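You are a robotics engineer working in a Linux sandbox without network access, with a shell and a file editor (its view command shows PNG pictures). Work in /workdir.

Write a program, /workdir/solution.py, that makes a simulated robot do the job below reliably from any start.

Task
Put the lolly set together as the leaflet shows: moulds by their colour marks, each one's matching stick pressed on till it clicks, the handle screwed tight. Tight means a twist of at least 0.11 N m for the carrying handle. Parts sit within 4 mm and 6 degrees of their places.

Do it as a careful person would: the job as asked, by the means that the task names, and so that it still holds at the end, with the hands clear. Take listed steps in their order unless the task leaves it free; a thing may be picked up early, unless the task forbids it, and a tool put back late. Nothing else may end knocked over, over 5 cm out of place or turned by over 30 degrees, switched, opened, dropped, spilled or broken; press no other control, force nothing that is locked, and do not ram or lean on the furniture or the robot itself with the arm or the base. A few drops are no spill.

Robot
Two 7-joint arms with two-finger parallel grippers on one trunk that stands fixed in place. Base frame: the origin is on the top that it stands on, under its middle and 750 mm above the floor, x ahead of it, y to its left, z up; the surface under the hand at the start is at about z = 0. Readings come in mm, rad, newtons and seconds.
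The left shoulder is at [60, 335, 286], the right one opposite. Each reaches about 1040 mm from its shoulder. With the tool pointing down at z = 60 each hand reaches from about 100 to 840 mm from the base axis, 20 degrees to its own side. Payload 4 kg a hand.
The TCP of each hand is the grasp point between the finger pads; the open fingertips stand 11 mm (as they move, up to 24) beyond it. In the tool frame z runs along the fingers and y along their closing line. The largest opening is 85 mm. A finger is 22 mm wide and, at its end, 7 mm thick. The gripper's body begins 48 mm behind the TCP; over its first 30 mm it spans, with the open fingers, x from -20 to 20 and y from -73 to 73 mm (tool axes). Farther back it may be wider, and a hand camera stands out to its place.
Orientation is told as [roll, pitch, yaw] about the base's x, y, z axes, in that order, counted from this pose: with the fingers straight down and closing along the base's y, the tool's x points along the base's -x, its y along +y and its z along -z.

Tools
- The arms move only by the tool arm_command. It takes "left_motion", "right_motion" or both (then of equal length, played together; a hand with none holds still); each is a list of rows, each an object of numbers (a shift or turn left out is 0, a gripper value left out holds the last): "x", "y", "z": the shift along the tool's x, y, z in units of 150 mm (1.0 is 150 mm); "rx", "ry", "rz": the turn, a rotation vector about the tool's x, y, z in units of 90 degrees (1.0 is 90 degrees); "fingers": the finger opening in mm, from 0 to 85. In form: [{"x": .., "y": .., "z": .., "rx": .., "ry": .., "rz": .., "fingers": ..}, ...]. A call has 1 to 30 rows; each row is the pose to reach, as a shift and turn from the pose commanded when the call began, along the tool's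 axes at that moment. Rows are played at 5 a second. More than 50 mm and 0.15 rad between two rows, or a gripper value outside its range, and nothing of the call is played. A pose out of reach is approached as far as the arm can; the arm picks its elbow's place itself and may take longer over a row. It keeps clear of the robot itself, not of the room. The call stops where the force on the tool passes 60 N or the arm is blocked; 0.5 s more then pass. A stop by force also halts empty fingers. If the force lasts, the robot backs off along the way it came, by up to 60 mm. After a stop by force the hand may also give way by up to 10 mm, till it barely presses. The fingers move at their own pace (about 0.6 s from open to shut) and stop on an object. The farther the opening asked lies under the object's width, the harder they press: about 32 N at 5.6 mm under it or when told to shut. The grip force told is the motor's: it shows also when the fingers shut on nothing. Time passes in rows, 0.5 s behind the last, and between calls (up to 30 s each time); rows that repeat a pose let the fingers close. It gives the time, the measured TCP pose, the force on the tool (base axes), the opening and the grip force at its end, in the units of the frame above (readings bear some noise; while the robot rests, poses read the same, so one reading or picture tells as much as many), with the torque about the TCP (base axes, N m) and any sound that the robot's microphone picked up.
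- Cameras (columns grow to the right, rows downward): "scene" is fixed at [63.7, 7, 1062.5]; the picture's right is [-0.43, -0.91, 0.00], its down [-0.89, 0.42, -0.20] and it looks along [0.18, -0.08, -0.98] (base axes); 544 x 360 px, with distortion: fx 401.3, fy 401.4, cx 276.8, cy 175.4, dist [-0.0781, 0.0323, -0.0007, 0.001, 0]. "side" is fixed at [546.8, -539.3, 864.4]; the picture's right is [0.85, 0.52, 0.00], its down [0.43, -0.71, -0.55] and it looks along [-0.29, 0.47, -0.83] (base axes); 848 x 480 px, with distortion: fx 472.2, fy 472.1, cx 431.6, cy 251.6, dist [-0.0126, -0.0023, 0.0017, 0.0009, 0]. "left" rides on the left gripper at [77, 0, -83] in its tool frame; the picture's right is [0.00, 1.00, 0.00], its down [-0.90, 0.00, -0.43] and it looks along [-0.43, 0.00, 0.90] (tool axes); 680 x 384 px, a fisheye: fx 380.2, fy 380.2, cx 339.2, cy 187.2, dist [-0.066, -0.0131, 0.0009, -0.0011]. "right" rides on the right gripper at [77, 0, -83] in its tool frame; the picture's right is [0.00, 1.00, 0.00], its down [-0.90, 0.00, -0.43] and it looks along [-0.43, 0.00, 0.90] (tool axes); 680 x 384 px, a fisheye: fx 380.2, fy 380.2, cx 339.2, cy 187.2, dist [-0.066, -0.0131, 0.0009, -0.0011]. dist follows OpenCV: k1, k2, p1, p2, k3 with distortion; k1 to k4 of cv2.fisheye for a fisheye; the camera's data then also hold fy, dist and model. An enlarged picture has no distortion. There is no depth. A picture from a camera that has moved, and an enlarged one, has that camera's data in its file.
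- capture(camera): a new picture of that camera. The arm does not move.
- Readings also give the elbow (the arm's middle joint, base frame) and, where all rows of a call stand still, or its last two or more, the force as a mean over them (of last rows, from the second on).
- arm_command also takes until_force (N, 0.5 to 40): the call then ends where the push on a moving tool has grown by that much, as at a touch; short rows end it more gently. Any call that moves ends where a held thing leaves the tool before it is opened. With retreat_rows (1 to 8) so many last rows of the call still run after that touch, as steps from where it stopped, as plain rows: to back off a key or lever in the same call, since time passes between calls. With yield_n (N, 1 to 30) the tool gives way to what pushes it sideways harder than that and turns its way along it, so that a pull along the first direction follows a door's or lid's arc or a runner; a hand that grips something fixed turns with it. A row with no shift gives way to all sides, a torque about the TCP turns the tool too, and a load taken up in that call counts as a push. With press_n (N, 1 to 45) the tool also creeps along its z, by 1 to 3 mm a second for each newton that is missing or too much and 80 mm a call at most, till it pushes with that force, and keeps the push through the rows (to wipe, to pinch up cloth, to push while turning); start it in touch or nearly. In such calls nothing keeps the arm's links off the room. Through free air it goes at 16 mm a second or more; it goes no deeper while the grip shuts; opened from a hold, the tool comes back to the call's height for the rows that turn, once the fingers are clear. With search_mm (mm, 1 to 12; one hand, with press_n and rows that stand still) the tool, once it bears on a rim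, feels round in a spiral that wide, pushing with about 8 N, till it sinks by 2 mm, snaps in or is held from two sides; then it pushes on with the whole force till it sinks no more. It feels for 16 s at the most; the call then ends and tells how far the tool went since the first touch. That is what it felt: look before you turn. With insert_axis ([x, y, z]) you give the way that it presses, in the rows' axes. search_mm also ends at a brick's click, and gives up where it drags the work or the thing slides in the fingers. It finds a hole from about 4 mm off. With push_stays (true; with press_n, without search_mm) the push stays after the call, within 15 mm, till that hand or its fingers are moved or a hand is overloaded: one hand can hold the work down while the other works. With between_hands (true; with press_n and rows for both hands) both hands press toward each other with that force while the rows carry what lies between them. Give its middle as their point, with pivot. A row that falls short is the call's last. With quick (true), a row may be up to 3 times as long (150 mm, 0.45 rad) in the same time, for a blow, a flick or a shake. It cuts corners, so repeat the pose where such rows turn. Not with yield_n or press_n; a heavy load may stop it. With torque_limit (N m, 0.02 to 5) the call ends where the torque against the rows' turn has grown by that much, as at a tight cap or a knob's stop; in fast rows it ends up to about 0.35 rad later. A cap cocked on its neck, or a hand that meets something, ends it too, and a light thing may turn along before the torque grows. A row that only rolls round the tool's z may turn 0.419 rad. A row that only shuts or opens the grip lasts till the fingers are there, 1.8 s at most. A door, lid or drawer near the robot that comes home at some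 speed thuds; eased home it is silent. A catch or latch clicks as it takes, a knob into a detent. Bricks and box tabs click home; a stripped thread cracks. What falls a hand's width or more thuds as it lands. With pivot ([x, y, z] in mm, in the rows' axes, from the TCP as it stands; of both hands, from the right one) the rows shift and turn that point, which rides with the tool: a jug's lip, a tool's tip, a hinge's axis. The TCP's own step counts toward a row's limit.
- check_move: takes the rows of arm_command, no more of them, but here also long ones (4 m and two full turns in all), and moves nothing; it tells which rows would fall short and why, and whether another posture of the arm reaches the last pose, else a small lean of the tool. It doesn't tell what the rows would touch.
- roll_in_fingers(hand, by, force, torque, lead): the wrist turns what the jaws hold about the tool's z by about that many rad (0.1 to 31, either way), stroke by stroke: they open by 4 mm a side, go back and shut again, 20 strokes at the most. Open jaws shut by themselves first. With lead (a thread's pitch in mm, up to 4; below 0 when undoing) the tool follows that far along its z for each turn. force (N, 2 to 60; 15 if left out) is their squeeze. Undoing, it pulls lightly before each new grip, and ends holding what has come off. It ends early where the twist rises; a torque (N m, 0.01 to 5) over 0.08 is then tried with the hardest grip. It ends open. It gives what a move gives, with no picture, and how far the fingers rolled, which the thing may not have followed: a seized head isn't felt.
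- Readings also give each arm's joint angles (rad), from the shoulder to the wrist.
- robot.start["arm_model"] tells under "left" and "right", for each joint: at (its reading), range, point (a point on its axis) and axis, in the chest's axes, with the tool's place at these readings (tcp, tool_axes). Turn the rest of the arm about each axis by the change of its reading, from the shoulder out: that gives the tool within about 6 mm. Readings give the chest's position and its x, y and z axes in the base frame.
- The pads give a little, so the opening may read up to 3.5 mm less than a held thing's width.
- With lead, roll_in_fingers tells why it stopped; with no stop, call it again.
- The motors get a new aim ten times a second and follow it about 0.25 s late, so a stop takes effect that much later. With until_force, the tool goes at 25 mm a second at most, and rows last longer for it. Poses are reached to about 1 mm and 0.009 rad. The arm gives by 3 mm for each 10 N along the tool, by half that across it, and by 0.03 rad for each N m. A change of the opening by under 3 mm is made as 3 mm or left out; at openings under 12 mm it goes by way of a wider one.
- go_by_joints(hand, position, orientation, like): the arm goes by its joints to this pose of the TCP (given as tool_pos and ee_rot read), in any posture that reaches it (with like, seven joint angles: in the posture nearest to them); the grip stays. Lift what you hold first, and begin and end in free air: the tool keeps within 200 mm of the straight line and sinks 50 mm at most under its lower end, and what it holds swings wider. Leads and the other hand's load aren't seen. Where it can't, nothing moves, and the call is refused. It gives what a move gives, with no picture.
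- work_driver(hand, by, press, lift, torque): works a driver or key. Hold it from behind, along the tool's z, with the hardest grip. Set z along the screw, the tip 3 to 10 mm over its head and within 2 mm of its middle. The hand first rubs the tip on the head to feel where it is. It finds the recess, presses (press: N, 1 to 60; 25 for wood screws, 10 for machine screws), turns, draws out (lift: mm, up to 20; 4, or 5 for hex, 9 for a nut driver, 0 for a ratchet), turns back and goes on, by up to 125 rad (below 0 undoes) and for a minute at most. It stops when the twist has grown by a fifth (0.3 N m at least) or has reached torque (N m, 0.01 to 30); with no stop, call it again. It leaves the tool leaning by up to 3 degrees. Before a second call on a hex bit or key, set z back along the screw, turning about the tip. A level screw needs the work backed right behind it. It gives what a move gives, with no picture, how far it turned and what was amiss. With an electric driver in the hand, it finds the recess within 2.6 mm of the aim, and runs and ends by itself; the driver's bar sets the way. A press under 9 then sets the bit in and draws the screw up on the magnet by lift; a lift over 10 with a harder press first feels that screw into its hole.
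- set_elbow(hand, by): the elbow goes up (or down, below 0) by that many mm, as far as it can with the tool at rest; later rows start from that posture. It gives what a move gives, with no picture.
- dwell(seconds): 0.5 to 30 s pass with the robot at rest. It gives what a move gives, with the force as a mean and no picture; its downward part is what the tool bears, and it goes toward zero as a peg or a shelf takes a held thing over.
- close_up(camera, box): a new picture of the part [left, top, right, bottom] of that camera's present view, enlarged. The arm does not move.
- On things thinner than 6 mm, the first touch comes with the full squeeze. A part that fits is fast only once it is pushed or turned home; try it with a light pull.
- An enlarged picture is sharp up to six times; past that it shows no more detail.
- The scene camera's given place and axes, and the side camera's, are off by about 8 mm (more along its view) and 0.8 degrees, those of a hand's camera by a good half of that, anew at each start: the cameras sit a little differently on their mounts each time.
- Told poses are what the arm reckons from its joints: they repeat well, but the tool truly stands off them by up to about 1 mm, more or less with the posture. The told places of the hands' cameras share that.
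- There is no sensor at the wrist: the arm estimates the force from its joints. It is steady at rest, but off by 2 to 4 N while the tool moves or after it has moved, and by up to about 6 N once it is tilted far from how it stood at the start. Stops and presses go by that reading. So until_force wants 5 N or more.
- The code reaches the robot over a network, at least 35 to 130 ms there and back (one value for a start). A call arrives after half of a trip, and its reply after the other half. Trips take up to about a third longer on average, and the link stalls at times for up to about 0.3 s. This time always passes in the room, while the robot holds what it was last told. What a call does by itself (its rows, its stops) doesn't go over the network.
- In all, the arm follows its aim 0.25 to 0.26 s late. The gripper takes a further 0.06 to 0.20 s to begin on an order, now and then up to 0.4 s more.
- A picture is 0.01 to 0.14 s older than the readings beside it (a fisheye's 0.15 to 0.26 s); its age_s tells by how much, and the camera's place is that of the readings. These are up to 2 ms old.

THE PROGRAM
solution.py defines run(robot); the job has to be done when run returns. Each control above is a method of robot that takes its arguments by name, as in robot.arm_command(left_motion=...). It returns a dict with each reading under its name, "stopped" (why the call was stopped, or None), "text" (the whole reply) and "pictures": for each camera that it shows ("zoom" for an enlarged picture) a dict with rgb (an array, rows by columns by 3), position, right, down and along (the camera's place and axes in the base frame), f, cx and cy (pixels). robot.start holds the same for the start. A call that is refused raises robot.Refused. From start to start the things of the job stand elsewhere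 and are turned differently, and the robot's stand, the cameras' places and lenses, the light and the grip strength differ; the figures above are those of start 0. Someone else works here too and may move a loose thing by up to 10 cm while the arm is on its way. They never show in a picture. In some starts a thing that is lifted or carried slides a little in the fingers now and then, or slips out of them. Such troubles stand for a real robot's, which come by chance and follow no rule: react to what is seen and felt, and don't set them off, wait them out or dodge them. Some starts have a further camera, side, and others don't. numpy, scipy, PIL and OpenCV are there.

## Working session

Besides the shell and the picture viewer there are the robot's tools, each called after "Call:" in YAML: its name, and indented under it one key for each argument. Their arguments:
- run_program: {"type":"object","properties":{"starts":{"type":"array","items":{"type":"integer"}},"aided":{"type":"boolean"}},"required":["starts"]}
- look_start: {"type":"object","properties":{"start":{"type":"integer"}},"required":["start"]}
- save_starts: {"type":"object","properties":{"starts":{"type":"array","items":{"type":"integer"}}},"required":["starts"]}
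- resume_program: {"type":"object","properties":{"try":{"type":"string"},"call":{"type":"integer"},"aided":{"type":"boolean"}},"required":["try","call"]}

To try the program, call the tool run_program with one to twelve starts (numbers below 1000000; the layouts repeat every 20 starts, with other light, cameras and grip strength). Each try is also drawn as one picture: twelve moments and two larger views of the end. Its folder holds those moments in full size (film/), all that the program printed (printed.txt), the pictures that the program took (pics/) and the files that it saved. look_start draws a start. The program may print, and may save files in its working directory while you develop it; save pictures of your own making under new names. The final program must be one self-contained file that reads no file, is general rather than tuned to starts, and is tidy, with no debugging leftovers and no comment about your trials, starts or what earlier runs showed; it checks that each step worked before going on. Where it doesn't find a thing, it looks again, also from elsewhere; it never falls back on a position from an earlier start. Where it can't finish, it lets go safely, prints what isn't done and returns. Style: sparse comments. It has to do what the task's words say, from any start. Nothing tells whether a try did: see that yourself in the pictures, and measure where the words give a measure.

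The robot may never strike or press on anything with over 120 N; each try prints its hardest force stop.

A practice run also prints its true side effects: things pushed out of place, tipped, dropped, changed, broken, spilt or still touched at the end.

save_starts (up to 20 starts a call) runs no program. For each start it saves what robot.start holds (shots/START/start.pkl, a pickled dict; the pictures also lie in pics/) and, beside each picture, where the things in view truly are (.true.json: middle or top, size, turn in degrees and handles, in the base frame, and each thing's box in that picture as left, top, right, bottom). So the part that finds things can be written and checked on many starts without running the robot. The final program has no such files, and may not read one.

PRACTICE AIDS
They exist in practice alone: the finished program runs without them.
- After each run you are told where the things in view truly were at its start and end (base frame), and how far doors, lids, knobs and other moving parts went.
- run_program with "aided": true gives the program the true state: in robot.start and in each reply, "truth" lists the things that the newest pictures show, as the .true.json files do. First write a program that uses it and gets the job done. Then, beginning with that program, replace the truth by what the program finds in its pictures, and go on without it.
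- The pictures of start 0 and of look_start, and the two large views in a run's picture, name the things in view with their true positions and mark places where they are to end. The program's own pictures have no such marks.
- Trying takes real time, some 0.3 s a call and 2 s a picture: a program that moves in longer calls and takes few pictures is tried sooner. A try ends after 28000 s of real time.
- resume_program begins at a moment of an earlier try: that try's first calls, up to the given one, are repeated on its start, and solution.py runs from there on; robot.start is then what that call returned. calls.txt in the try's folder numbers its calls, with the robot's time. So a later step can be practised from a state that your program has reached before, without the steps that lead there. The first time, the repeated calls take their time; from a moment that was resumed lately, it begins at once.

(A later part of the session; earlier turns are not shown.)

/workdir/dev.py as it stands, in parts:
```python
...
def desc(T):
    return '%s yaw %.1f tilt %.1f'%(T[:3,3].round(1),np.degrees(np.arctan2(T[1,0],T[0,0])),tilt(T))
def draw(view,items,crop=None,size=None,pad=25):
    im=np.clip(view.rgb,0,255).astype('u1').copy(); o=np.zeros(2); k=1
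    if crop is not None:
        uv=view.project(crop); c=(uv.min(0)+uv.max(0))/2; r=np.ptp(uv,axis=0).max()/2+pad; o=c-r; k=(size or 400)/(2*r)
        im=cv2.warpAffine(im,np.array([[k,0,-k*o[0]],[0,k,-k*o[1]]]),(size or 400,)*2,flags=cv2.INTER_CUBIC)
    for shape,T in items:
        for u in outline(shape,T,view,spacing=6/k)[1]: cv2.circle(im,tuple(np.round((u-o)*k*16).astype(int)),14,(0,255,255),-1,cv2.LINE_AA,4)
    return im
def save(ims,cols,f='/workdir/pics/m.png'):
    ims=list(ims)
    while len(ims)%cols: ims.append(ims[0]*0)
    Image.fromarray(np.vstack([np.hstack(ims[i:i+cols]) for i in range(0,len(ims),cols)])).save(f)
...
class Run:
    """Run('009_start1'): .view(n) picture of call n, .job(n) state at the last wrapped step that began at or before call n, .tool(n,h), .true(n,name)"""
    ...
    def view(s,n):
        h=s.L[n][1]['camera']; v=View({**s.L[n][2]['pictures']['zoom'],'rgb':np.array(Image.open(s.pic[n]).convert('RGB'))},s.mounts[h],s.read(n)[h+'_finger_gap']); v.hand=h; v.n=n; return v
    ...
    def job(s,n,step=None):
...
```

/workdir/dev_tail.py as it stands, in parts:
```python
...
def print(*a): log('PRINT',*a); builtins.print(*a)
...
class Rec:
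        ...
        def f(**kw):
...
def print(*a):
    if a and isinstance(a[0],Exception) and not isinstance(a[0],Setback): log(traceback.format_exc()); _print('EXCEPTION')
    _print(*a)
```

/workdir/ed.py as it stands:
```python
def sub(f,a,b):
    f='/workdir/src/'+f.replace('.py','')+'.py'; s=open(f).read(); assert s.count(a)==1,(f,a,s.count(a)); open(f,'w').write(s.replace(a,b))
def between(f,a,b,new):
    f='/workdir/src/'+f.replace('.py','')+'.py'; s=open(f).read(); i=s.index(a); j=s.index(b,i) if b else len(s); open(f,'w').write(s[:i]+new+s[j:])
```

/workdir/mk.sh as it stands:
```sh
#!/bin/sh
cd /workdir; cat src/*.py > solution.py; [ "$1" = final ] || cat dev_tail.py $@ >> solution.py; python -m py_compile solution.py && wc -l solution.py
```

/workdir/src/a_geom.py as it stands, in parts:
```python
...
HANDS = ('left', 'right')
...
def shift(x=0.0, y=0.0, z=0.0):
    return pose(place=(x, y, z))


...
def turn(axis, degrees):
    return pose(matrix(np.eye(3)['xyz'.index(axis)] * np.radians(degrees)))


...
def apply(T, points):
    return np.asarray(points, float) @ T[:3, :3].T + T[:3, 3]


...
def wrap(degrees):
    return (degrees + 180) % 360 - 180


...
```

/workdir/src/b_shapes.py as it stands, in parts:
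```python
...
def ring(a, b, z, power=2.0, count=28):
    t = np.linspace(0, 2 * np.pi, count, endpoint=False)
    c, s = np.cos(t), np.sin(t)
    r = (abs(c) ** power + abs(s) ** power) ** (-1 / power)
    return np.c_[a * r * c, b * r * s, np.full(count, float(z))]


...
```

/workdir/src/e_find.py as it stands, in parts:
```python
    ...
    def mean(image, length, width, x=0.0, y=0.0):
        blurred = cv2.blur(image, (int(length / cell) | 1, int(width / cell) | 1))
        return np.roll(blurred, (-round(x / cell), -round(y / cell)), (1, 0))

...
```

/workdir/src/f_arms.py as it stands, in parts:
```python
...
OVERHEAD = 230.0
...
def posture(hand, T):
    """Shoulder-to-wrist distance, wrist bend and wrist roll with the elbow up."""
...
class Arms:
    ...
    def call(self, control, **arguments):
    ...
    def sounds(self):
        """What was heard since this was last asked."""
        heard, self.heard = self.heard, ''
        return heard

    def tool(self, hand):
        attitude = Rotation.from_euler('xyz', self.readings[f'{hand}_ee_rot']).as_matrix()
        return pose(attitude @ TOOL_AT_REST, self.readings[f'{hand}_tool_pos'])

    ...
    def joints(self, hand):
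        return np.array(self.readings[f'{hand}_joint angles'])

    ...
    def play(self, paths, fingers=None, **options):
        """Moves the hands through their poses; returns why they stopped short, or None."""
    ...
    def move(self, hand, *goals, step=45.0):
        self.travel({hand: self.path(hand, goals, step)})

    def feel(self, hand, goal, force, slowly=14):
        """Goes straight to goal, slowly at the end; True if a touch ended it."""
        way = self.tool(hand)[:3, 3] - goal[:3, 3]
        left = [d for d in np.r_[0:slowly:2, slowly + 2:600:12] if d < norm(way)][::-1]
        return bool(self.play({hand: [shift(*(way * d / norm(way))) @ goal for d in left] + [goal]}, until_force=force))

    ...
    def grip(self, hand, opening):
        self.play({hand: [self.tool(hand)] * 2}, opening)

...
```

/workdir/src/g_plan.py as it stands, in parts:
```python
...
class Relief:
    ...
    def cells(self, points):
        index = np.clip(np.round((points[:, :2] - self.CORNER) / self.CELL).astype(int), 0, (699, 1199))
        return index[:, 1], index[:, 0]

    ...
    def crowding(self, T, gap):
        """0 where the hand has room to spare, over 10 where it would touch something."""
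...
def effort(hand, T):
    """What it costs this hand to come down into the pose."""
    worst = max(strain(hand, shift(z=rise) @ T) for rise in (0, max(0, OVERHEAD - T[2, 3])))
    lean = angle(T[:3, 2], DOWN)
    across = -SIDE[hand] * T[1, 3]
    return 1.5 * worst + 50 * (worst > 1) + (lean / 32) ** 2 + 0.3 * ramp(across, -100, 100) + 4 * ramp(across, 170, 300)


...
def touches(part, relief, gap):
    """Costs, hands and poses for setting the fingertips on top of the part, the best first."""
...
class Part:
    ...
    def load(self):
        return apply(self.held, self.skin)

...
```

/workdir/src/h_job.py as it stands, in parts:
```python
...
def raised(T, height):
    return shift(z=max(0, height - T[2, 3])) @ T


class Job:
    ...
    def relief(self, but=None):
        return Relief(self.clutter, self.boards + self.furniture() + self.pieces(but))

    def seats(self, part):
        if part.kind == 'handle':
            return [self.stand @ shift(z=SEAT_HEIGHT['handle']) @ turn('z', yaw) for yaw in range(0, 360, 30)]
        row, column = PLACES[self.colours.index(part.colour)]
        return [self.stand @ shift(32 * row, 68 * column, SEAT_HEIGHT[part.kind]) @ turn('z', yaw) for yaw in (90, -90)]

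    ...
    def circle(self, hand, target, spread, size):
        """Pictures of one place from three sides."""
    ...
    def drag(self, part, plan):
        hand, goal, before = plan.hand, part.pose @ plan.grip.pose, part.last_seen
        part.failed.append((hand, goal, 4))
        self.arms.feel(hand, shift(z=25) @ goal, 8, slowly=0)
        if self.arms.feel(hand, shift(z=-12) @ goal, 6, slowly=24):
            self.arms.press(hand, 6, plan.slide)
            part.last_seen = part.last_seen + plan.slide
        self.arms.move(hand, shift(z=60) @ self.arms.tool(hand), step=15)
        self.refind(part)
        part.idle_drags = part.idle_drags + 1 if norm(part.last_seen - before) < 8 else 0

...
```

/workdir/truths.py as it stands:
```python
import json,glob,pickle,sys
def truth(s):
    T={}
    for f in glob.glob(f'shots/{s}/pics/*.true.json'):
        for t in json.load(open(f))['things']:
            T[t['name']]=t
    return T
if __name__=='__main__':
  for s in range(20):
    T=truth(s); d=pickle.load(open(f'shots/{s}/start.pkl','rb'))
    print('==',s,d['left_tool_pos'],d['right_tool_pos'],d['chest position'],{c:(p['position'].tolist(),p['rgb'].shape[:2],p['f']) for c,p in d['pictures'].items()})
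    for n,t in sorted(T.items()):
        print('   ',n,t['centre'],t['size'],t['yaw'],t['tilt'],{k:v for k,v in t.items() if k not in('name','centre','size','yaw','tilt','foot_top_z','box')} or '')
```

```bash
cd /workdir; grep 'lead=' runs/025_start102/log.txt | cut -c1-150; grep -n 'roll_in' runs/025_start102/calls.txt | cut -c1-120; python - <<'E'
import pickle
s=pickle.load(open('/workdir/runs/025_start102/rec.pkl','rb'))
m=s['arm_model']['right']; print([j['range'] for j in (m['joints'] if 'joints' in m else m)])
E
cat > x_tq2.py <<'E'
def _run(robot):
    h=min(HANDS,key=lambda h:robot.start[h+'_tool_pos'][2]); a=Arms(robot)
    def yaw(): 
        r=robot.capture(camera='scene'); y={('h' if 'handle' in t['name'] else 's'):t['yaw'] for t in (a.readings.get('truth') or [])+(r.get('truth') or []) if 'handle' in t['name'] or 'stand' in t['name']}
        return y,wrap(y.get('h',0)-y.get('s',0))
    def tq(n=14):
        v=[a.call('dwell',seconds=0.5)[h+'_ft_torque'][2] for _ in range(n)]; return np.mean(v),np.std(v)
    a.call('roll_in_fingers',hand=h,by=3.2,lead=2,torque=0.085); print(yaw(),a.joints(h)[6])
    a.move(h,a.tool(h)@turn('z',np.clip(-np.degrees(a.joints(h)[6]),-1,1)*0+10)); print('j7 after +10',a.joints(h)[6])
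    s=np.sign(a.joints(h)[6]); j=a.joints(h)[6]
    a.move(h,a.tool(h)@turn('z',-20)); d=np.sign(j-a.joints(h)[6])
    a.move(h,a.tool(h)@turn('z',np.clip(-d*np.degrees(a.joints(h)[6])-40,-150,150))); print('j7',a.joints(h)[6])
    for k in range(14):
        a.grip(h,0); T=a.tool(h); a.play({h:[T@turn('z',d) for d in (0,0,0,1,2,3,4,5,6,6)]},**({'press_n':12,'push_stays':True} if k>=9 else {})); t1=tq(); y=yaw()
        a.grip(h,46); t0=tq(); print(y,'held %.2f(%.2f) open %.2f(%.2f) twist %.2f'%(*t1,*t0,t1[0]-t0[0]),a.sounds())
E
./mk.sh x_tq2.py
```

```text
#368 t672 hand=left by=31 lead=2.0 torqu=0.17 [297.5, 106.9, 192.0] F[0, 0, 1] g45.5/0  fingers rolled: 14.835|strokes: 6
#369 t709 hand=left by=31 lead=2.0 torqu=0.17 [297.7, 106.7, 191.2] F[0, 0, 2] g45.5/0 STOP the twist at the wrist rose to the torque asked for finger
#370 t721 hand=left by=31 lead=2.0 torqu=0.19 [297.6, 107.0, 191.1] F[0, 0, 2] g45.9/0 STOP the twist at the wrist rose to the torque asked for finger
368:368 671.9 s roll_in_fingers
369:369 709.4 s roll_in_fingers
370:370 721.3 s roll_in_fingers
1855 solution.pyTraceback (most recent call last):
  File "<stdin>", line 3, in <module>
TypeError: string indices must be integers, not 'str'
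```

Call:
resume_program:
  try: "025_start102"
  call: 368
  aided: true

```text
start 102: the program crashed; ended at 700 s after 2 calls; force stops 0; side effects: none; picture: runs/026_start102/film.png
truly, at the start (base frame, mm): lolly stand middle [298.0, 107.0, 35.0], turned -91.0 degrees; red lolly mould middle [305.0, -223.0, 53.0], turned -90.0 degrees; orange lolly mould middle [365.0, -282.0, 53.0], turned 146.0 degrees; yellow lolly mould middle [399.0, 416.0, 53.0], turned -115.0 degrees; green lolly mould middle [283.0, 312.0, 53.0], turned -136.0 degrees; blue lolly mould middle [283.0, -57.0, 43.0], turned -53.0 degrees; purple lolly mould middle [314.0, 397.0, 53.0], turned -95.0 degrees; red lolly stick middle [215.0, 334.0, 75.0], turned -95.0 degrees; orange lolly stick middle [222.0, 406.0, 75.0], turned -95.0 degrees; yellow lolly stick middle [212.0, -223.0, 75.0], turned -90.0 degrees; green lolly stick middle [212.0, -295.0, 75.0], turned -90.0 degrees; blue lolly stick middle [228.0, 477.0, 75.0], turned -95.0 degrees; purple lolly stick middle [212.0, -151.0, 75.0], turned -90.0 degrees; carrying handle middle [418.0, -190.0, 16.0], turned 3.0 degrees; lid middle [550.0, 390.0, 201.0], turned -78.0 degrees; almond drink carton middle [550.0, 390.0, 102.0], turned -78.0 degrees
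truly, at the end (base frame, mm): lolly stand middle [298.0, 107.0, 35.0], turned -91.0 degrees; red lolly mould middle [331.0, 174.0, 51.0], turned -91.0 degrees; orange lolly mould middle [329.0, 105.0, 51.0], turned -91.0 degrees; yellow lolly mould middle [329.0, 39.0, 51.0], turned 89.0 degrees; green lolly mould middle [267.0, 175.0, 51.0], turned 89.0 degrees; blue lolly mould middle [266.0, 106.0, 51.0], turned -91.0 degrees; purple lolly mould middle [264.0, 39.0, 51.0], turned 89.0 degrees; red lolly stick middle [331.0, 175.0, 86.0], turned 90.0 degrees; orange lolly stick middle [329.0, 106.0, 86.0], turned 90.0 degrees; yellow lolly stick middle [329.0, 39.0, 86.0], turned -91.0 degrees; green lolly stick middle [267.0, 175.0, 86.0], turned -90.0 degrees; blue lolly stick middle [266.0, 107.0, 86.0], turned 90.0 degrees; purple lolly stick middle [264.0, 39.0, 86.0], turned -91.0 degrees; carrying handle middle [298.0, 107.0, 122.0], turned -105.0 degrees; lolly leaflet middle [585.0, 82.0, 133.0], turned -89.0 degrees; drying board middle [306.0, 398.0, 38.0], turned -95.0 degrees
Traceback (most recent call last):
  File "solution.py", line 1834, in run
    try: _run(_R[0])
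         ~~~~^^^^^^^
  File "solution.py", line 1848, in _run
    a.call('roll_in_fingers',hand=h,by=3.2,lead=2,torque=0.085); print(yaw(),a.joints(h)[6])
                                                                       ~~~^^
  File "solution.py", line 1844, in yaw
    r=robot.capture(camera='scene'); y={('h' if 'handle' in t['name'] else 's'):t['yaw'] for t in (a.readings.get('truth') or [])+(r.get('truth') or []) if 'handle' in t['name'] or 'stand' in t['name']}
  File "solution.py", line 1792, in f
    log('#%d'%s.n,'t%.0f'%r['time'],' '.join('%s=%s'%(k[:5],len(v) if k.endswith('motion') else v) for k,v in kw.items()),*['%s F%s g%s/%.0f'%(r[h+'_tool_pos'],np.round(r[h+'_contact_force']).astype(int).tolist(),r[h+'_finger_gap'],r[h+'_grip_force']) for h in hs],'STOP '+str(r['stopped']).split('; the commanded')[0].replace('the force on the tool changed by as much as was asked','touch') if r['stopped'] else '','|'.join(l for l in r['text'].split('\n') if not any(k in l for k in _skip)))
                          ~^^^^^^^^
KeyError: 'time'
```

```bash
cd /workdir; sed -i "s/r=robot.capture(camera='scene'); y=/r=robot._r.capture(camera=h); y=/" x_tq2.py; sed -i 's/range(14):$/range(15):/; s/if k>=9/if k>=8/' x_tq2.py; ./mk.sh x_tq2.py
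```

```text
1855 solution.py
```

Call:
resume_program:
  try: "025_start102"
  call: 368
  aided: true

```text
start 102: the program ran to its end; ended at 1219 s after 485 calls; force stops 0; side effects: none; picture: runs/027_start102/film.png
truly, at the start (base frame, mm): lolly stand middle [298.0, 107.0, 35.0], turned -91.0 degrees; red lolly mould middle [305.0, -223.0, 53.0], turned -90.0 degrees; orange lolly mould middle [365.0, -282.0, 53.0], turned 146.0 degrees; yellow lolly mould middle [399.0, 416.0, 53.0], turned -115.0 degrees; green lolly mould middle [283.0, 312.0, 53.0], turned -136.0 degrees; blue lolly mould middle [283.0, -57.0, 43.0], turned -53.0 degrees; purple lolly mould middle [314.0, 397.0, 53.0], turned -95.0 degrees; red lolly stick middle [215.0, 334.0, 75.0], turned -95.0 degrees; orange lolly stick middle [222.0, 406.0, 75.0], turned -95.0 degrees; yellow lolly stick middle [212.0, -223.0, 75.0], turned -90.0 degrees; green lolly stick middle [212.0, -295.0, 75.0], turned -90.0 degrees; blue lolly stick middle [228.0, 477.0, 75.0], turned -95.0 degrees; purple lolly stick middle [212.0, -151.0, 75.0], turned -90.0 degrees; carrying handle middle [418.0, -190.0, 16.0], turned 3.0 degrees; lid middle [550.0, 390.0, 201.0], turned -78.0 degrees; almond drink carton middle [550.0, 390.0, 102.0], turned -78.0 degrees
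truly, at the end (base frame, mm): lolly stand middle [298.0, 107.0, 35.0], turned -91.0 degrees; red lolly mould middle [331.0, 174.0, 51.0], turned -91.0 degrees; orange lolly mould middle [329.0, 105.0, 51.0], turned -91.0 degrees; yellow lolly mould middle [329.0, 39.0, 51.0], turned 89.0 degrees; green lolly mould middle [267.0, 175.0, 51.0], turned 89.0 degrees; blue lolly mould middle [266.0, 106.0, 51.0], turned -91.0 degrees; purple lolly mould middle [264.0, 39.0, 51.0], turned 89.0 degrees; red lolly stick middle [331.0, 175.0, 86.0], turned 90.0 degrees; orange lolly stick middle [329.0, 106.0, 86.0], turned 89.0 degrees; yellow lolly stick middle [329.0, 39.0, 86.0], turned -91.0 degrees; green lolly stick middle [267.0, 175.0, 86.0], turned -90.0 degrees; blue lolly stick middle [266.0, 107.0, 86.0], turned 90.0 degrees; purple lolly stick middle [264.0, 40.0, 86.0], turned -91.0 degrees; carrying handle middle [298.0, 107.0, 122.0], turned -150.0 degrees; lolly leaflet middle [585.0, 82.0, 133.0], turned -89.0 degrees; drying board middle [306.0, 398.0, 38.0], turned -95.0 degrees
({'s': -91.0, 'h': -105.0}, -14.0) 0.693
j7 after +10 0.843
j7 -0.557
({'s': -91.0, 'h': -110.0}, -19.0) held -0.17(0.01) open -0.21(0.01) twist 0.04 
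({'s': -91.0, 'h': -117.0}, -26.0) held -0.16(0.01) open -0.18(0.00) twist 0.02 
({'s': -91.0, 'h': -123.0}, -32.0) held -0.04(0.01) open -0.07(0.00) twist 0.03 
({'s': -91.0, 'h': -129.0}, -38.0) held 0.07(0.00) open 0.00(0.00) twist 0.07 
({'s': -91.0, 'h': -135.0}, -44.0) held 0.07(0.01) open -0.04(0.00) twist 0.11 
({'s': -91.0, 'h': -140.0}, -49.0) held 0.27(0.01) open 0.12(0.00) twist 0.14 
({'s': -91.0, 'h': -146.0}, -55.0) held 0.26(0.01) open 0.09(0.00) twist 0.17 
({'s': -91.0, 'h': -150.0}, -59.0) held 0.51(0.03) open 0.11(0.00) twist 0.40 
({'s': -91.0, 'h': -150.0}, -59.0) held 0.41(0.04) open 0.21(0.00) twist 0.20 
({'s': -91.0, 'h': -150.0}, -59.0) held 0.10(0.12) open 0.14(0.00) twist -0.04 
({'s': -91.0, 'h': -150.0}, -59.0) held 0.10(0.04) open 0.10(0.00) twist -0.00 
({'s': -91.0, 'h': -151.0}, -60.0) held 0.47(0.10) open 0.09(0.00) twist 0.38 
({'s': -91.0, 'h': -151.0}, -60.0) held 0.42(0.03) open 0.11(0.00) twist 0.31 
({'s': -91.0, 'h': -151.0}, -60.0) held 0.43(0.04) open 0.11(0.00) twist 0.32 
({'s': -91.0, 'h': -151.0}, -60.0) held 0.21(0.03) open 0.03(0.00) twist 0.18
```

```bash
cd /workdir; python - <<'E'
from ed import *
sub('h_job','''        self.arms.feel(hand, shift(z=25) @ goal, 8, slowly=0)
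''','''        self.arms.move(hand, shift(z=50) @ goal)
        self.arms.feel(hand, shift(z=25) @ goal, 8, slowly=0)
''')
E
./mk.sh x_chaos.py
```

```text
1865 solution.py
```

Call:
run_program:
  starts: [41,42,44,46,48,49]
  aided: true

```text
start 41: the program ran to its end; ended at 1567 s after 838 calls; force stops 0; side effects: none; picture: runs/028_start41/film.png
truly, at the start (base frame, mm): lolly stand middle [243.0, -57.0, 35.0], turned -96.0 degrees; red lolly mould middle [263.0, -365.0, 53.0], turned -90.0 degrees; orange lolly mould middle [345.0, -561.0, 12.0], turned 172.0 degrees; yellow lolly mould middle [292.0, 391.0, 53.0], turned -132.0 degrees; green lolly mould middle [309.0, 111.0, 43.0], turned -104.0 degrees; blue lolly mould middle [293.0, -208.0, 38.0], turned 177.0 degrees; purple lolly mould middle [275.0, 279.0, 53.0], turned -87.0 degrees; red lolly stick middle [186.0, 202.0, 75.0], turned -87.0 degrees; orange lolly stick middle [182.0, 274.0, 75.0], turned -87.0 degrees; yellow lolly stick middle [170.0, -365.0, 75.0], turned -90.0 degrees; green lolly stick middle [170.0, -437.0, 75.0], turned -90.0 degrees; blue lolly stick middle [178.0, 346.0, 75.0], turned -87.0 degrees; purple lolly stick middle [170.0, -293.0, 75.0], turned -90.0 degrees; carrying handle middle [411.0, -292.0, 16.0], turned -60.0 degrees; lid middle [500.0, 240.0, 201.0], turned -78.0 degrees; almond drink carton middle [500.0, 240.0, 102.0], turned -78.0 degrees
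truly, at the end (base frame, mm): lolly stand middle [243.0, -57.0, 35.0], turned -96.0 degrees; red lolly mould middle [282.0, 8.0, 51.0], turned 85.0 degrees; orange lolly mould middle [275.0, -61.0, 51.0], turned 84.0 degrees; yellow lolly mould middle [268.0, -128.0, 51.0], turned -95.0 degrees; green lolly mould middle [217.0, 15.0, 51.0], turned -95.0 degrees; blue lolly mould middle [211.0, -54.0, 51.0], turned 84.0 degrees; purple lolly mould middle [204.0, -121.0, 51.0], turned 84.0 degrees; red lolly stick middle [282.0, 8.0, 86.0], turned -96.0 degrees; orange lolly stick middle [275.0, -60.0, 86.0], turned -95.0 degrees; yellow lolly stick middle [268.0, -128.0, 86.0], turned 85.0 degrees; green lolly stick middle [217.0, 14.0, 86.0], turned 85.0 degrees; blue lolly stick middle [211.0, -54.0, 86.0], turned 85.0 degrees; purple lolly stick middle [204.0, -121.0, 86.0], turned -95.0 degrees; carrying handle middle [243.0, -57.0, 122.0], turned -102.0 degrees; lid middle [500.0, 240.0, 201.0], turned -78.0 degrees; lid middle [550.0, 380.0, 109.0], turned -82.0 degrees
test drop of yellow mould
test drop of purple mould
test drop of green mould
test drop of yellow stick
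test drop of blue stick
a part slipped out of the fingers
test drop of handle
The lolly set is put together.

start 42: the program ran to its end; ended at 1202 s after 652 calls; force stops 0; side effects: none; picture: runs/028_start42/film.png
truly, at the start (base frame, mm): lolly stand middle [298.0, 107.0, 35.0], turned -91.0 degrees; red lolly mould middle [305.0, -223.0, 53.0], turned -90.0 degrees; orange lolly mould middle [365.0, -282.0, 53.0], turned 146.0 degrees; yellow lolly mould middle [399.0, 416.0, 53.0], turned -115.0 degrees; green lolly mould middle [283.0, 312.0, 53.0], turned -136.0 degrees; blue lolly mould middle [283.0, -57.0, 43.0], turned -53.0 degrees; purple lolly mould middle [314.0, 397.0, 53.0], turned -95.0 degrees; red lolly stick middle [215.0, 334.0, 75.0], turned -95.0 degrees; orange lolly stick middle [222.0, 406.0, 75.0], turned -95.0 degrees; yellow lolly stick middle [212.0, -223.0, 75.0], turned -90.0 degrees; green lolly stick middle [212.0, -295.0, 75.0], turned -90.0 degrees; blue lolly stick middle [228.0, 477.0, 75.0], turned -95.0 degrees; purple lolly stick middle [212.0, -151.0, 75.0], turned -90.0 degrees; carrying handle middle [418.0, -190.0, 16.0], turned 3.0 degrees; lid middle [550.0, 390.0, 201.0], turned -78.0 degrees; almond drink carton middle [550.0, 390.0, 102.0], turned -78.0 degrees
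truly, at the end (base frame, mm): lolly stand middle [298.0, 107.0, 35.0], turned -91.0 degrees; red lolly mould middle [330.0, 175.0, 51.0], turned -91.0 degrees; orange lolly mould middle [329.0, 107.0, 51.0], turned -91.0 degrees; yellow lolly mould middle [329.0, 39.0, 51.0], turned 89.0 degrees; green lolly mould middle [266.0, 176.0, 51.0], turned 89.0 degrees; blue lolly mould middle [266.0, 106.0, 51.0], turned -92.0 degrees; purple lolly mould middle [264.0, 40.0, 51.0], turned 89.0 degrees; red lolly stick middle [330.0, 174.0, 86.0], turned 89.0 degrees; orange lolly stick middle [329.0, 107.0, 87.0], turned -90.0 degrees; yellow lolly stick middle [329.0, 39.0, 86.0], turned -90.0 degrees; green lolly stick middle [266.0, 176.0, 86.0], turned 89.0 degrees; blue lolly stick middle [266.0, 106.0, 86.0], turned 89.0 degrees; purple lolly stick middle [264.0, 40.0, 86.0], turned -91.0 degrees; carrying handle middle [298.0, 107.0, 122.0], turned 15.0 degrees; lid middle [550.0, 390.0, 201.0], turned -78.0 degrees; almond drink carton middle [550.0, 390.0, 102.0], turned -78.0 degrees
test drop of blue mould
test drop of orange stick
test drop of blue stick
test drop of green stick
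test drop of handle
The lolly set is put together.

start 44: the program ran to its end; ended at 1356 s after 723 calls; force stops 0; side effects: none; picture: runs/028_start44/film.png
truly, at the start (base frame, mm): lolly stand middle [287.0, -58.0, 35.0], turned -89.0 degrees; red lolly mould middle [307.0, -376.0, 53.0], turned -87.0 degrees; orange lolly mould middle [331.0, -443.0, 53.0], turned -96.0 degrees; yellow lolly mould middle [380.0, 410.0, 43.0], turned -11.0 degrees; green lolly mould middle [332.0, 151.0, 53.0], turned 45.0 degrees; blue lolly mould middle [343.0, -314.0, 53.0], turned 122.0 degrees; purple lolly mould middle [322.0, 250.0, 53.0], turned -92.0 degrees; red lolly stick middle [226.0, 182.0, 75.0], turned -92.0 degrees; orange lolly stick middle [229.0, 254.0, 75.0], turned -92.0 degrees; yellow lolly stick middle [214.0, -381.0, 75.0], turned -87.0 degrees; green lolly stick middle [218.0, -453.0, 75.0], turned -87.0 degrees; blue lolly stick middle [231.0, 326.0, 75.0], turned -92.0 degrees; purple lolly stick middle [210.0, -309.0, 75.0], turned -87.0 degrees; carrying handle middle [415.0, -157.0, 11.0], turned 61.0 degrees; lid middle [550.0, 240.0, 201.0], turned -78.0 degrees; almond drink carton middle [550.0, 240.0, 102.0], turned -78.0 degrees
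truly, at the end (base frame, mm): lolly stand middle [287.0, -58.0, 35.0], turned -89.0 degrees; red lolly mould middle [318.0, 10.0, 51.0], turned 91.0 degrees; orange lolly mould middle [320.0, -57.0, 51.0], turned 93.0 degrees; yellow lolly mould middle [320.0, -125.0, 51.0], turned 91.0 degrees; green lolly mould middle [253.0, 9.0, 51.0], turned 91.0 degrees; blue lolly mould middle [255.0, -59.0, 51.0], turned -89.0 degrees; purple lolly mould middle [257.0, -127.0, 51.0], turned -89.0 degrees; red lolly stick middle [318.0, 9.0, 86.0], turned -89.0 degrees; orange lolly stick middle [320.0, -58.0, 86.0], turned -89.0 degrees; yellow lolly stick middle [320.0, -125.0, 86.0], turned 92.0 degrees; green lolly stick middle [253.0, 9.0, 86.0], turned 91.0 degrees; blue lolly stick middle [255.0, -59.0, 86.0], turned 91.0 degrees; purple lolly stick middle [257.0, -127.0, 86.0], turned -89.0 degrees; carrying handle middle [287.0, -58.0, 122.0], turned 35.0 degrees; lid middle [550.0, 240.0, 201.0], turned -78.0 degrees; lid middle [600.0, 380.0, 109.0], turned -82.0 degrees
test drop of yellow mould
a part slipped out of the fingers
test drop of orange mould
test drop of blue mould
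the green mould is no longer where it was
test drop of green mould
test drop of orange stick
test drop of handle
The lolly set is put together.

start 46: the program ran to its end; ended at 1858 s after 1040 calls; force stops 0; side effects: none; picture: runs/028_start46/film.png
truly, at the start (base frame, mm): lolly stand middle [286.0, -116.0, 35.0], turned -76.0 degrees; red lolly mould middle [316.0, -428.0, 53.0], turned -90.0 degrees; orange lolly mould middle [284.0, -613.0, 14.0], turned 173.0 degrees; yellow lolly mould middle [319.0, 340.0, 53.0], turned -136.0 degrees; green lolly mould middle [273.0, 72.0, 43.0], turned -62.0 degrees; blue lolly mould middle [340.0, -364.0, 53.0], turned 102.0 degrees; purple lolly mould middle [325.0, 223.0, 53.0], turned -91.0 degrees; red lolly stick middle [230.0, 153.0, 75.0], turned -91.0 degrees; orange lolly stick middle [232.0, 225.0, 75.0], turned -91.0 degrees; yellow lolly stick middle [223.0, -427.0, 75.0], turned -90.0 degrees; green lolly stick middle [222.0, -499.0, 75.0], turned -90.0 degrees; blue lolly stick middle [233.0, 297.0, 75.0], turned -91.0 degrees; purple lolly stick middle [223.0, -355.0, 75.0], turned -90.0 degrees; carrying handle middle [538.0, -402.0, 11.0], turned -65.0 degrees; lid middle [550.0, 190.0, 201.0], turned -78.0 degrees; almond drink carton middle [550.0, 190.0, 102.0], turned -78.0 degrees
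truly, at the end (base frame, mm): lolly stand middle [286.0, -116.0, 35.0], turned -76.0 degrees; red lolly mould middle [302.0, -42.0, 51.0], turned 103.0 degrees; orange lolly mould middle [318.0, -108.0, 51.0], turned -76.0 degrees; yellow lolly mould middle [334.0, -174.0, 51.0], turned 104.0 degrees; green lolly mould middle [239.0, -57.0, 51.0], turned -77.0 degrees; blue lolly mould middle [255.0, -124.0, 51.0], turned -72.0 degrees; purple lolly mould middle [272.0, -190.0, 51.0], turned -77.0 degrees; red lolly stick middle [302.0, -42.0, 86.0], turned -76.0 degrees; orange lolly stick middle [318.0, -108.0, 86.0], turned -76.0 degrees; yellow lolly stick middle [334.0, -175.0, 86.0], turned -76.0 degrees; green lolly stick middle [239.0, -56.0, 86.0], turned 104.0 degrees; blue lolly stick middle [255.0, -124.0, 86.0], turned -73.0 degrees; purple lolly stick middle [271.0, -190.0, 86.0], turned 104.0 degrees; carrying handle middle [220.0, -185.0, 11.0], turned -27.0 degrees; lid middle [550.0, 190.0, 201.0], turned -78.0 degrees; lid middle [600.0, 330.0, 109.0], turned -82.0 degrees
test drop of yellow mould
test drop of green mould
a part slipped out of the fingers
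test drop of yellow stick
test drop of red stick
test drop of blue stick
test drop of handle
there is no way to get at the handle
there is no way to get at the handle
there is no way to get at the handle
there is no way to get at the handle
there is no way to get at the handle
there is no way to get at the handle
there is no way to get at the handle
there is no way to get at the handle
there is no way to get at the handle
there is no way to get at the handle
there is no way to get at the handle
there is no way to get at the handle
there is no way to get at the handle
there is no way to get at the handle
Not done: handle

start 48: the program ran to its end; ended at 1502 s after 779 calls; force stops 0; side effects: none; picture: runs/028_start48/film.png
truly, at the start (base frame, mm): lolly stand middle [297.0, -105.0, 35.0], turned -62.0 degrees; red lolly mould middle [309.0, -415.0, 53.0], turned -93.0 degrees; orange lolly mould middle [392.0, -618.0, 13.0], turned -175.0 degrees; yellow lolly mould middle [242.0, 389.0, 11.0], turned 0.0 degrees; green lolly mould middle [363.0, 174.0, 53.0], turned 57.0 degrees; blue lolly mould middle [332.0, -270.0, 43.0], turned 142.0 degrees; purple lolly mould middle [308.0, 211.0, 53.0], turned -90.0 degrees; red lolly stick middle [215.0, 139.0, 75.0], turned -90.0 degrees; orange lolly stick middle [215.0, 211.0, 75.0], turned -90.0 degrees; yellow lolly stick middle [216.0, -411.0, 75.0], turned -93.0 degrees; green lolly stick middle [213.0, -483.0, 75.0], turned -93.0 degrees; blue lolly stick middle [215.0, 283.0, 75.0], turned -90.0 degrees; purple lolly stick middle [220.0, -339.0, 75.0], turned -93.0 degrees; carrying handle middle [431.0, -361.0, 21.0], turned -92.0 degrees; lid middle [550.0, 190.0, 201.0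], turned -78.0 degrees; lolly leaflet middle [580.0, -95.0, 133.0], turned -88.0 degrees
truly, at the end (base frame, mm): lolly stand middle [297.0, -105.0, 35.0], turned -62.0 degrees; red lolly mould middle [294.0, -30.0, 51.0], turned 118.0 degrees; orange lolly mould middle [325.0, -90.0, 51.0], turned -62.0 degrees; yellow lolly mould middle [357.0, -150.0, 51.0], turned 118.0 degrees; green lolly mould middle [237.0, -60.0, 51.0], turned 118.0 degrees; blue lolly mould middle [269.0, -119.0, 51.0], turned -64.0 degrees; purple lolly mould middle [301.0, -181.0, 51.0], turned -62.0 degrees; red lolly stick middle [294.0, -31.0, 86.0], turned -62.0 degrees; orange lolly stick middle [325.0, -90.0, 86.0], turned -62.0 degrees; yellow lolly stick middle [357.0, -151.0, 86.0], turned -62.0 degrees; green lolly stick middle [237.0, -60.0, 86.0], turned 118.0 degrees; blue lolly stick middle [269.0, -119.0, 86.0], turned -63.0 degrees; purple lolly stick middle [300.0, -181.0, 86.0], turned 118.0 degrees; carrying handle middle [297.0, -105.0, 122.0], turned 30.0 degrees; lid middle [550.0, 190.0, 201.0], turned -78.0 degrees; lid middle [600.0, 330.0, 109.0], turned -82.0 degrees
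test drop of yellow mould
test drop of orange mould
test drop of red mould
test drop of yellow stick
test drop of blue stick
test drop of green stick
The lolly set is put together.

start 49: the program ran to its end; ended at 1399 s after 776 calls; force stops 0; side effects: none; picture: runs/028_start49/film.png
truly, at the start (base frame, mm): lolly stand middle [280.0, -12.0, 35.0], turned -76.0 degrees; red lolly mould middle [308.0, -333.0, 53.0], turned -93.0 degrees; orange lolly mould middle [357.0, -425.0, 53.0], turned -104.0 degrees; yellow lolly mould middle [276.0, 427.0, 53.0], turned -44.0 degrees; green lolly mould middle [369.0, 168.0, 43.0], turned -80.0 degrees; blue lolly mould middle [282.0, -228.0, 53.0], turned 97.0 degrees; purple lolly mould middle [308.0, 314.0, 53.0], turned -87.0 degrees; red lolly stick middle [218.0, 237.0, 75.0], turned -87.0 degrees; orange lolly stick middle [215.0, 309.0, 75.0], turned -87.0 degrees; yellow lolly stick middle [215.0, -329.0, 75.0], turned -93.0 degrees; green lolly stick middle [211.0, -401.0, 75.0], turned -93.0 degrees; blue lolly stick middle [211.0, 381.0, 75.0], turned -87.0 degrees; purple lolly stick middle [218.0, -257.0, 75.0], turned -93.0 degrees; carrying handle middle [414.0, -262.0, 21.0], turned 108.0 degrees; lid middle [550.0, 290.0, 201.0], turned -78.0 degrees; almond drink carton middle [550.0, 290.0, 102.0], turned -78.0 degrees
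truly, at the end (base frame, mm): lolly stand middle [281.0, -12.0, 35.0], turned -76.0 degrees; red lolly mould middle [296.0, 61.0, 51.0], turned 104.0 degrees; orange lolly mould middle [311.0, -4.0, 51.0], turned -76.0 degrees; yellow lolly mould middle [328.0, -70.0, 51.0], turned -75.0 degrees; green lolly mould middle [232.0, 47.0, 51.0], turned -76.0 degrees; blue lolly mould middle [250.0, -21.0, 51.0], turned 104.0 degrees; purple lolly mould middle [266.0, -86.0, 51.0], turned -76.0 degrees; red lolly stick middle [296.0, 62.0, 86.0], turned -75.0 degrees; orange lolly stick middle [311.0, -5.0, 86.0], turned -76.0 degrees; yellow lolly stick middle [328.0, -70.0, 86.0], turned 104.0 degrees; green lolly stick middle [232.0, 46.0, 86.0], turned -76.0 degrees; blue lolly stick middle [250.0, -21.0, 86.0], turned 105.0 degrees; purple lolly stick middle [266.0, -86.0, 86.0], turned 104.0 degrees; carrying handle middle [281.0, -12.0, 122.0], turned 167.0 degrees; lid middle [550.0, 290.0, 201.0], turned -78.0 degrees; almond drink carton middle [550.0, 290.0, 102.0], turned -78.0 degrees
a part slipped out of the fingers
test drop of yellow stick
test drop of red stick
test drop of blue stick
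test drop of green stick
The lolly set is put together.
```

```bash
cd /workdir; ./lg 028_start46 'DROP handle' 60 | grep -v find_in_seat | cut -c1-150 | head -36; cat > t25.py <<'E'
from dev import *
R=Run('028_start46')
n=[e[0] for e in R.S if e[1]=='pick' and e[2]=='handle'][1]
j=R.job(n,'pick'); p=j.part; rel=j.relief(p); s=j.seats(p); print(n,desc(p.pose),apply(p.pose,(0,0,115)))
c=rel.cells(p.last_seen[None]); c=np.array([c[0][0],c[1][0]])
H=rel.heights.copy(); im=cv2.applyColorMap(np.clip(H*1.8,0,255).astype('u1'),cv2.COLORMAP_VIRIDIS)[...,::-1].copy()
im[rel.cells(apply(p.pose,p.skin))]=(255,0,0)
im=cv2.resize(im[c[0]-110:c[0]+110,c[1]-110:c[1]+110].transpose(1,0,2)[::-1,::-1],(500,500),interpolation=cv2.INTER_NEAREST)
k=[k for k in R.pic if k>n][1]
save([im,draw(R.view(k),[(p.shape,p.pose)],p.last_seen+ring(110,110,0),500)],2)
E
python t25.py
```

```text
DROP handle [ 284.7 -108.9 221.4]
#692 t1227 left_=2 [284.7, -109, 221.5] F[0, 2, 2] g0/20 heard: thud
PRINT test drop of handle
#693 t1228 left_=2 [284.7, -109, 221.4] F[0, 2, 2] g8/0 
#695 t1232 left_=14 [380, 400, 328.6] F[0, 0, 0] g8/0 
#697 t1235 right=9 [368.8, -148.1, 310.5] F[1, 0, -1] g85.2/0 
#700 t1238 right=14 [278.4, -114.6, 303.6] F[2, 0, 0] g85.2/0 
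#703 t1242 right=14 [247, -26, 309] F[0, -1, -1] g85.2/0 
 track_stand True q0.68 [ 285.6 -116.4 -0. ] yaw 13.7 tilt 0 TRUE [286, -116, 35] yaw -76 tilt 0 
 search handle q0.31 [ 218.9 -185.1 16.3] yaw -76.7 tilt 89.7 cpu8
#706 t1254 right=12 [291.4, -98.6, 309.2] F[0, 1, -1] g85.2/0 
#707 t1257 right=11 [330.1, -163.6, 309.8] F[0, 1, -1] g85.2/0 
#710 t1261 right=17 [279.6, -121.4, 359.1] F[2, -1, 0] g85.2/0 
#713 t1266 right=17 [239.9, -69.9, 309.2] F[1, -1, 0] g85.2/0 
 track_stand True q0.81 [ 285.5 -116.3 -0. ] yaw 13.7 tilt 0 TRUE [286, -116, 35] yaw -76 tilt 0 
#716 t1269 right=12 [319.1, -111.4, 309.2] F[0, 1, 0] g85.2/0 
#717 t1272 right=12 [396.1, -152.6, 309.3] F[0, 1, 0] g85.2/0 
#720 t1276 right=14 [310.8, -113.7, 304.1] F[2, 0, 1] g85.2/0 
#723 t1280 right=14 [284.2, -23.7, 308.6] F[2, 0, 0] g85.2/0 
 track_stand True q0.82 [ 285.5 -116.4 -0. ] yaw 13.7 tilt 0 TRUE [286, -116, 35] yaw -76 tilt 0 
 search orange stick q0.86 [ 326.9 -108.9 88. ] yaw 102.8 tilt 17.2 
 inspect q0.77 [ 285.5 -116.4 -0. ] yaw 13.7 tilt 0 TRUE [286, -116, 35] yaw -76 tilt 0 cpu3
== orange stick
 grip 0.6 right w7+26 lean17 z16 final1
#726 t1285 right=6 [354.8, -103.2, 203.2] F[1, 1, 0] g33.2/0 
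#727 t1287 right=3 until=10 [355.4, -103.1, 181.8] F[0, 1, 0] g33.2/0 
 look_at 0.6 q0.94 [ 327.1 -109.1 88. ] yaw 103.1 tilt 17.5 TRUE [328, -109, 88] yaw -77 tilt 17 
#729 t1288 right=2 [350.8, -104.8, 164.8] F[1, 1, -1] g33.2/0 
#730 t1291 right=11 until=7 [337.4, -107.4, 124.2] F[2, 1, -1] g33.2/0 
#731 t1293 right=2 [338.3, -107, 124.1] F[3, 2, 0] g8/25 
#732 t1295 right=10 [316.2, -108.2, 138.1] F[0, 0, -1] g8/25 
#733 t1298 right=9 until=16 [317.1, -108.2, 123.4] F[-1, 0, 2] g8/25 STOP 9: touch 
#734 t1300 right=5 press=32 inser=[0.004999979166692708, 0.004999916667083333, 0.999975000208333] [318.8, -107.6, 122.4] F[-3, -4, 33] g8/25 
#735 t1301 right=5 press=44 inser=[0.0019999986666669337, 0.006999928833592393, 0.9999735001497082] [319, -107.1, 121.6] F[-5, -6, 45] g8/25 
#736 t1304 right=2 [318.7, -107.4, 122] F[0, -1, -1] g24/0 
#737 t1305 right=5 [316.7, -107.7, 163.8] F[1, 0, -1] g24/0 
747 [ 233.3 -245.9   16. ] yaw -76.7 tilt 89.7 [ 206.89 -134.     16.58]
```

View /workdir/pics/m.png

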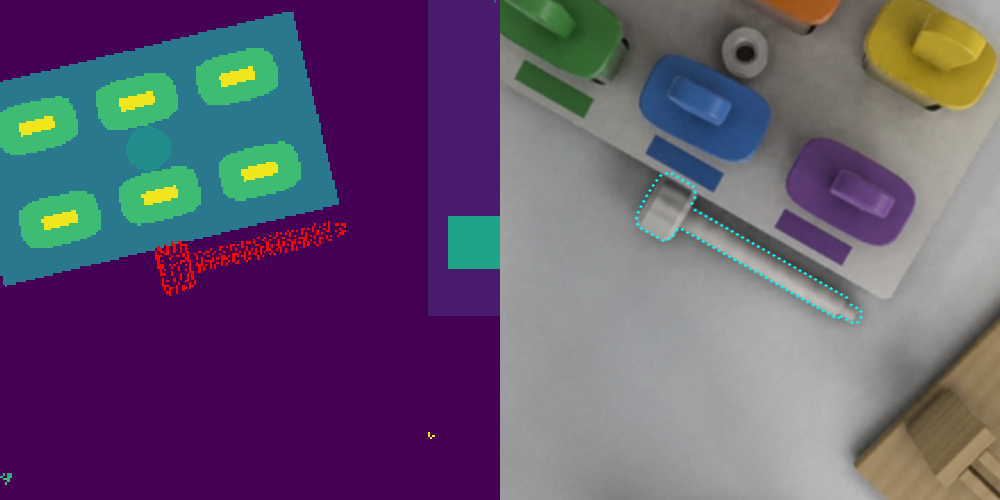

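```bash
cd /workdir; awk '/^#747 /{f=1} f' runs/028_start46/log.txt | grep 'grip\|dragplan\|CHECK\|PRINT' | cut -c1-200 | head -12; cat > t26.py <<'E'
from dev import *
R=Run('028_start46'); j=R.job(747,'pick'); p=j.part; rel=j.relief(p); s=j.seats(p)
f=touches(p,rel,8); print(len(f))
for c,h,T in f[:6]: print(round(c,1),h,desc(T),rel.crowding(T,8),effort(h,T))
_e=effort; effort=lambda h,T:0
f=touches(p,rel,8); print(len(f))
for c,h,T in f[:16]: print(round(c,1),h,desc(T),T[:3,2],round(rel.crowding(T,8),1),round(_e(h,T),1),np.array(posture(h,T)),np.array(posture(h,raised(T,OVERHEAD))))
E
python t26.py
```

```text
   grip 40.0 left w12+26 lean0 z76 final0
   dragplan 11.3 right [-58.   15.5   0. ] [ 194.5 -132.6   58.1] yaw 54.8 tilt 130.0 cpu7
#748 CHECK right hand would fall short: row 19, 20, 21, 23, 24, 25 (row 19: the arm would meet the robot's body; short by 36.0 mm and 0.0 rad; no clear posture reaches the last pose
#749 CHECK right hand would fall short: row 15, 16, 17, 18 (row 15: the arm would meet the robot's body; short by 31.0 mm and 0.0 rad; no clear posture reaches the last pose from he
#753 CHECK right hand would fall short: row 18, 19, 20, 22, 23, 24 (row 18: the arm would meet the robot's body; short by 18.0 mm and 0.0 rad; no clear posture reaches the last pose
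#754 CHECK right hand would fall short: row 13, 14, 15, 16 (row 13: the arm would meet the robot's body; short by 13.0 mm and 0.0 rad; no clear posture reaches the last pose from he
   grip 40.0 left w12+26 lean0 z76 final0
   dragplan 11.3 right [-60.   0.   0.] [ 194.5 -132.6   58.1] yaw -125.2 tilt 130.0 cpu7
#755 CHECK right hand would fall short: row 21, 22, 23, 24 (row 21: the arm would meet the robot's body; short by 9.0 mm and 0.0 rad; no clear posture reaches the last pose from her
#756 CHECK right hand would fall short: row 25, 26, 27, 28 (row 25: the arm would meet the robot's body; short by 13.0 mm and 0.0 rad; no clear posture reaches the last pose from he
   grip 40.0 left w12+26 lean0 z76 final0
   dragplan 11.4 left [-60.   0.   0.] [ 194.5 -132.6   58.1] yaw -125.2 tilt 130.0 cpu6
9
8.0 right [ 194.5 -132.6   58.1] yaw 54.8 tilt 130.0 5.6000000000000005 2.441406250000001
8.2 right [ 194.5 -132.6   58.1] yaw -125.2 tilt 130.0 5.6000000000000005 2.621167511642671
8.3 left [ 194.5 -132.6   58.1] yaw -125.2 tilt 130.0 5.6000000000000005 2.7414062499999985
8.3 left [ 194.5 -132.6   58.1] yaw 54.8 tilt 130.0 5.6000000000000005 2.7414062500000007
9.2 right [ 202.5 -166.7   46.3] yaw -125.2 tilt 130.0 5.6000000000000005 2.5819947578519504
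9.3 left [ 202.5 -166.7   46.3] yaw -125.2 tilt 130.0 5.6000000000000005 2.7414062499999985
9
8.0 right [ 194.5 -132.6   58.1] yaw 54.8 tilt 130.0 [ 0.54 -0.54 -0.64] 5.6 2.4 [368.93  57.91 -67.49] [394.73  82.99 -50.81]
8.2 right [ 194.5 -132.6   58.1] yaw -125.2 tilt 130.0 [ 0.54 -0.54 -0.64] 5.6 2.6 [368.93  57.91 112.51] [394.73  82.99 129.19]
8.3 left [ 194.5 -132.6   58.1] yaw -125.2 tilt 130.0 [ 0.54 -0.54 -0.64] 5.6 2.7 [298.96  51.34 107.13] [330.28  36.87  57.86]
8.3 left [ 194.5 -132.6   58.1] yaw 54.8 tilt 130.0 [ 0.54 -0.54 -0.64] 5.6 2.7 [298.96  51.34 -72.87] [ 330.28   36.87 -122.14]
9.2 right [ 202.5 -166.7   46.3] yaw -125.2 tilt 130.0 [ 0.54 -0.54 -0.64] 5.6 2.6 [335.64  51.87 107.02] [362.69  80.38 128.28]
9.3 left [ 202.5 -166.7   46.3] yaw -125.2 tilt 130.0 [ 0.54 -0.54 -0.64] 5.6 2.7 [333.21  48.71 102.98] [360.44  35.58  53.97]
9.4 right [ 194.5 -132.6   58.1] yaw -22.4 tilt 130.0 [ 0.54 -0.54 -0.64] 5.6 3.8 [ 368.93   57.91 -157.49] [ 394.73   82.99 -140.81]
10.1 right [ 210.6 -200.8   42.3] yaw -125.2 tilt 130.0 [ 0.54 -0.54 -0.64] 5.6 2.5 [301.95  46.65 100.81] [331.25  77.96 127.52]
11.3 left [ 210.6 -200.8   42.3] yaw -125.2 tilt 130.0 [ 0.54 -0.54 -0.64] 5.6 3.7 [366.95  45.41  97.55] [391.41  34.53  49.46]
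```

```bash
cd /workdir; cat > t27.py <<'E'
from dev import *
R=Run('028_start46'); p=R.L[0]['pictures']['scene']
C=np.array([p['right'],p['down'],p['along']]); im=cv2.resize(p['rgb'],None,fx=1.6,fy=1.6)
for xy,col in (((0,0),(255,0,0)),((-50,0),(0,255,0)),((-100,0),(0,0,255)),((60,335),(255,255,0)),((60,-335),(255,255,0))):
    for z in (0,100,200,300,400):
        l=C@(np.r_[xy,z]-p['position']); u=l[:2]/l[2]; u*=1+p['dist'][0]*(u@u)
        cv2.circle(im,tuple(((u*p['f']+(p['cx'],p['cy']))*1.6).astype(int)),3,col,-1)
save([im[200:,200:]],1)
E
python t27.py
```

```text
(no output)
```

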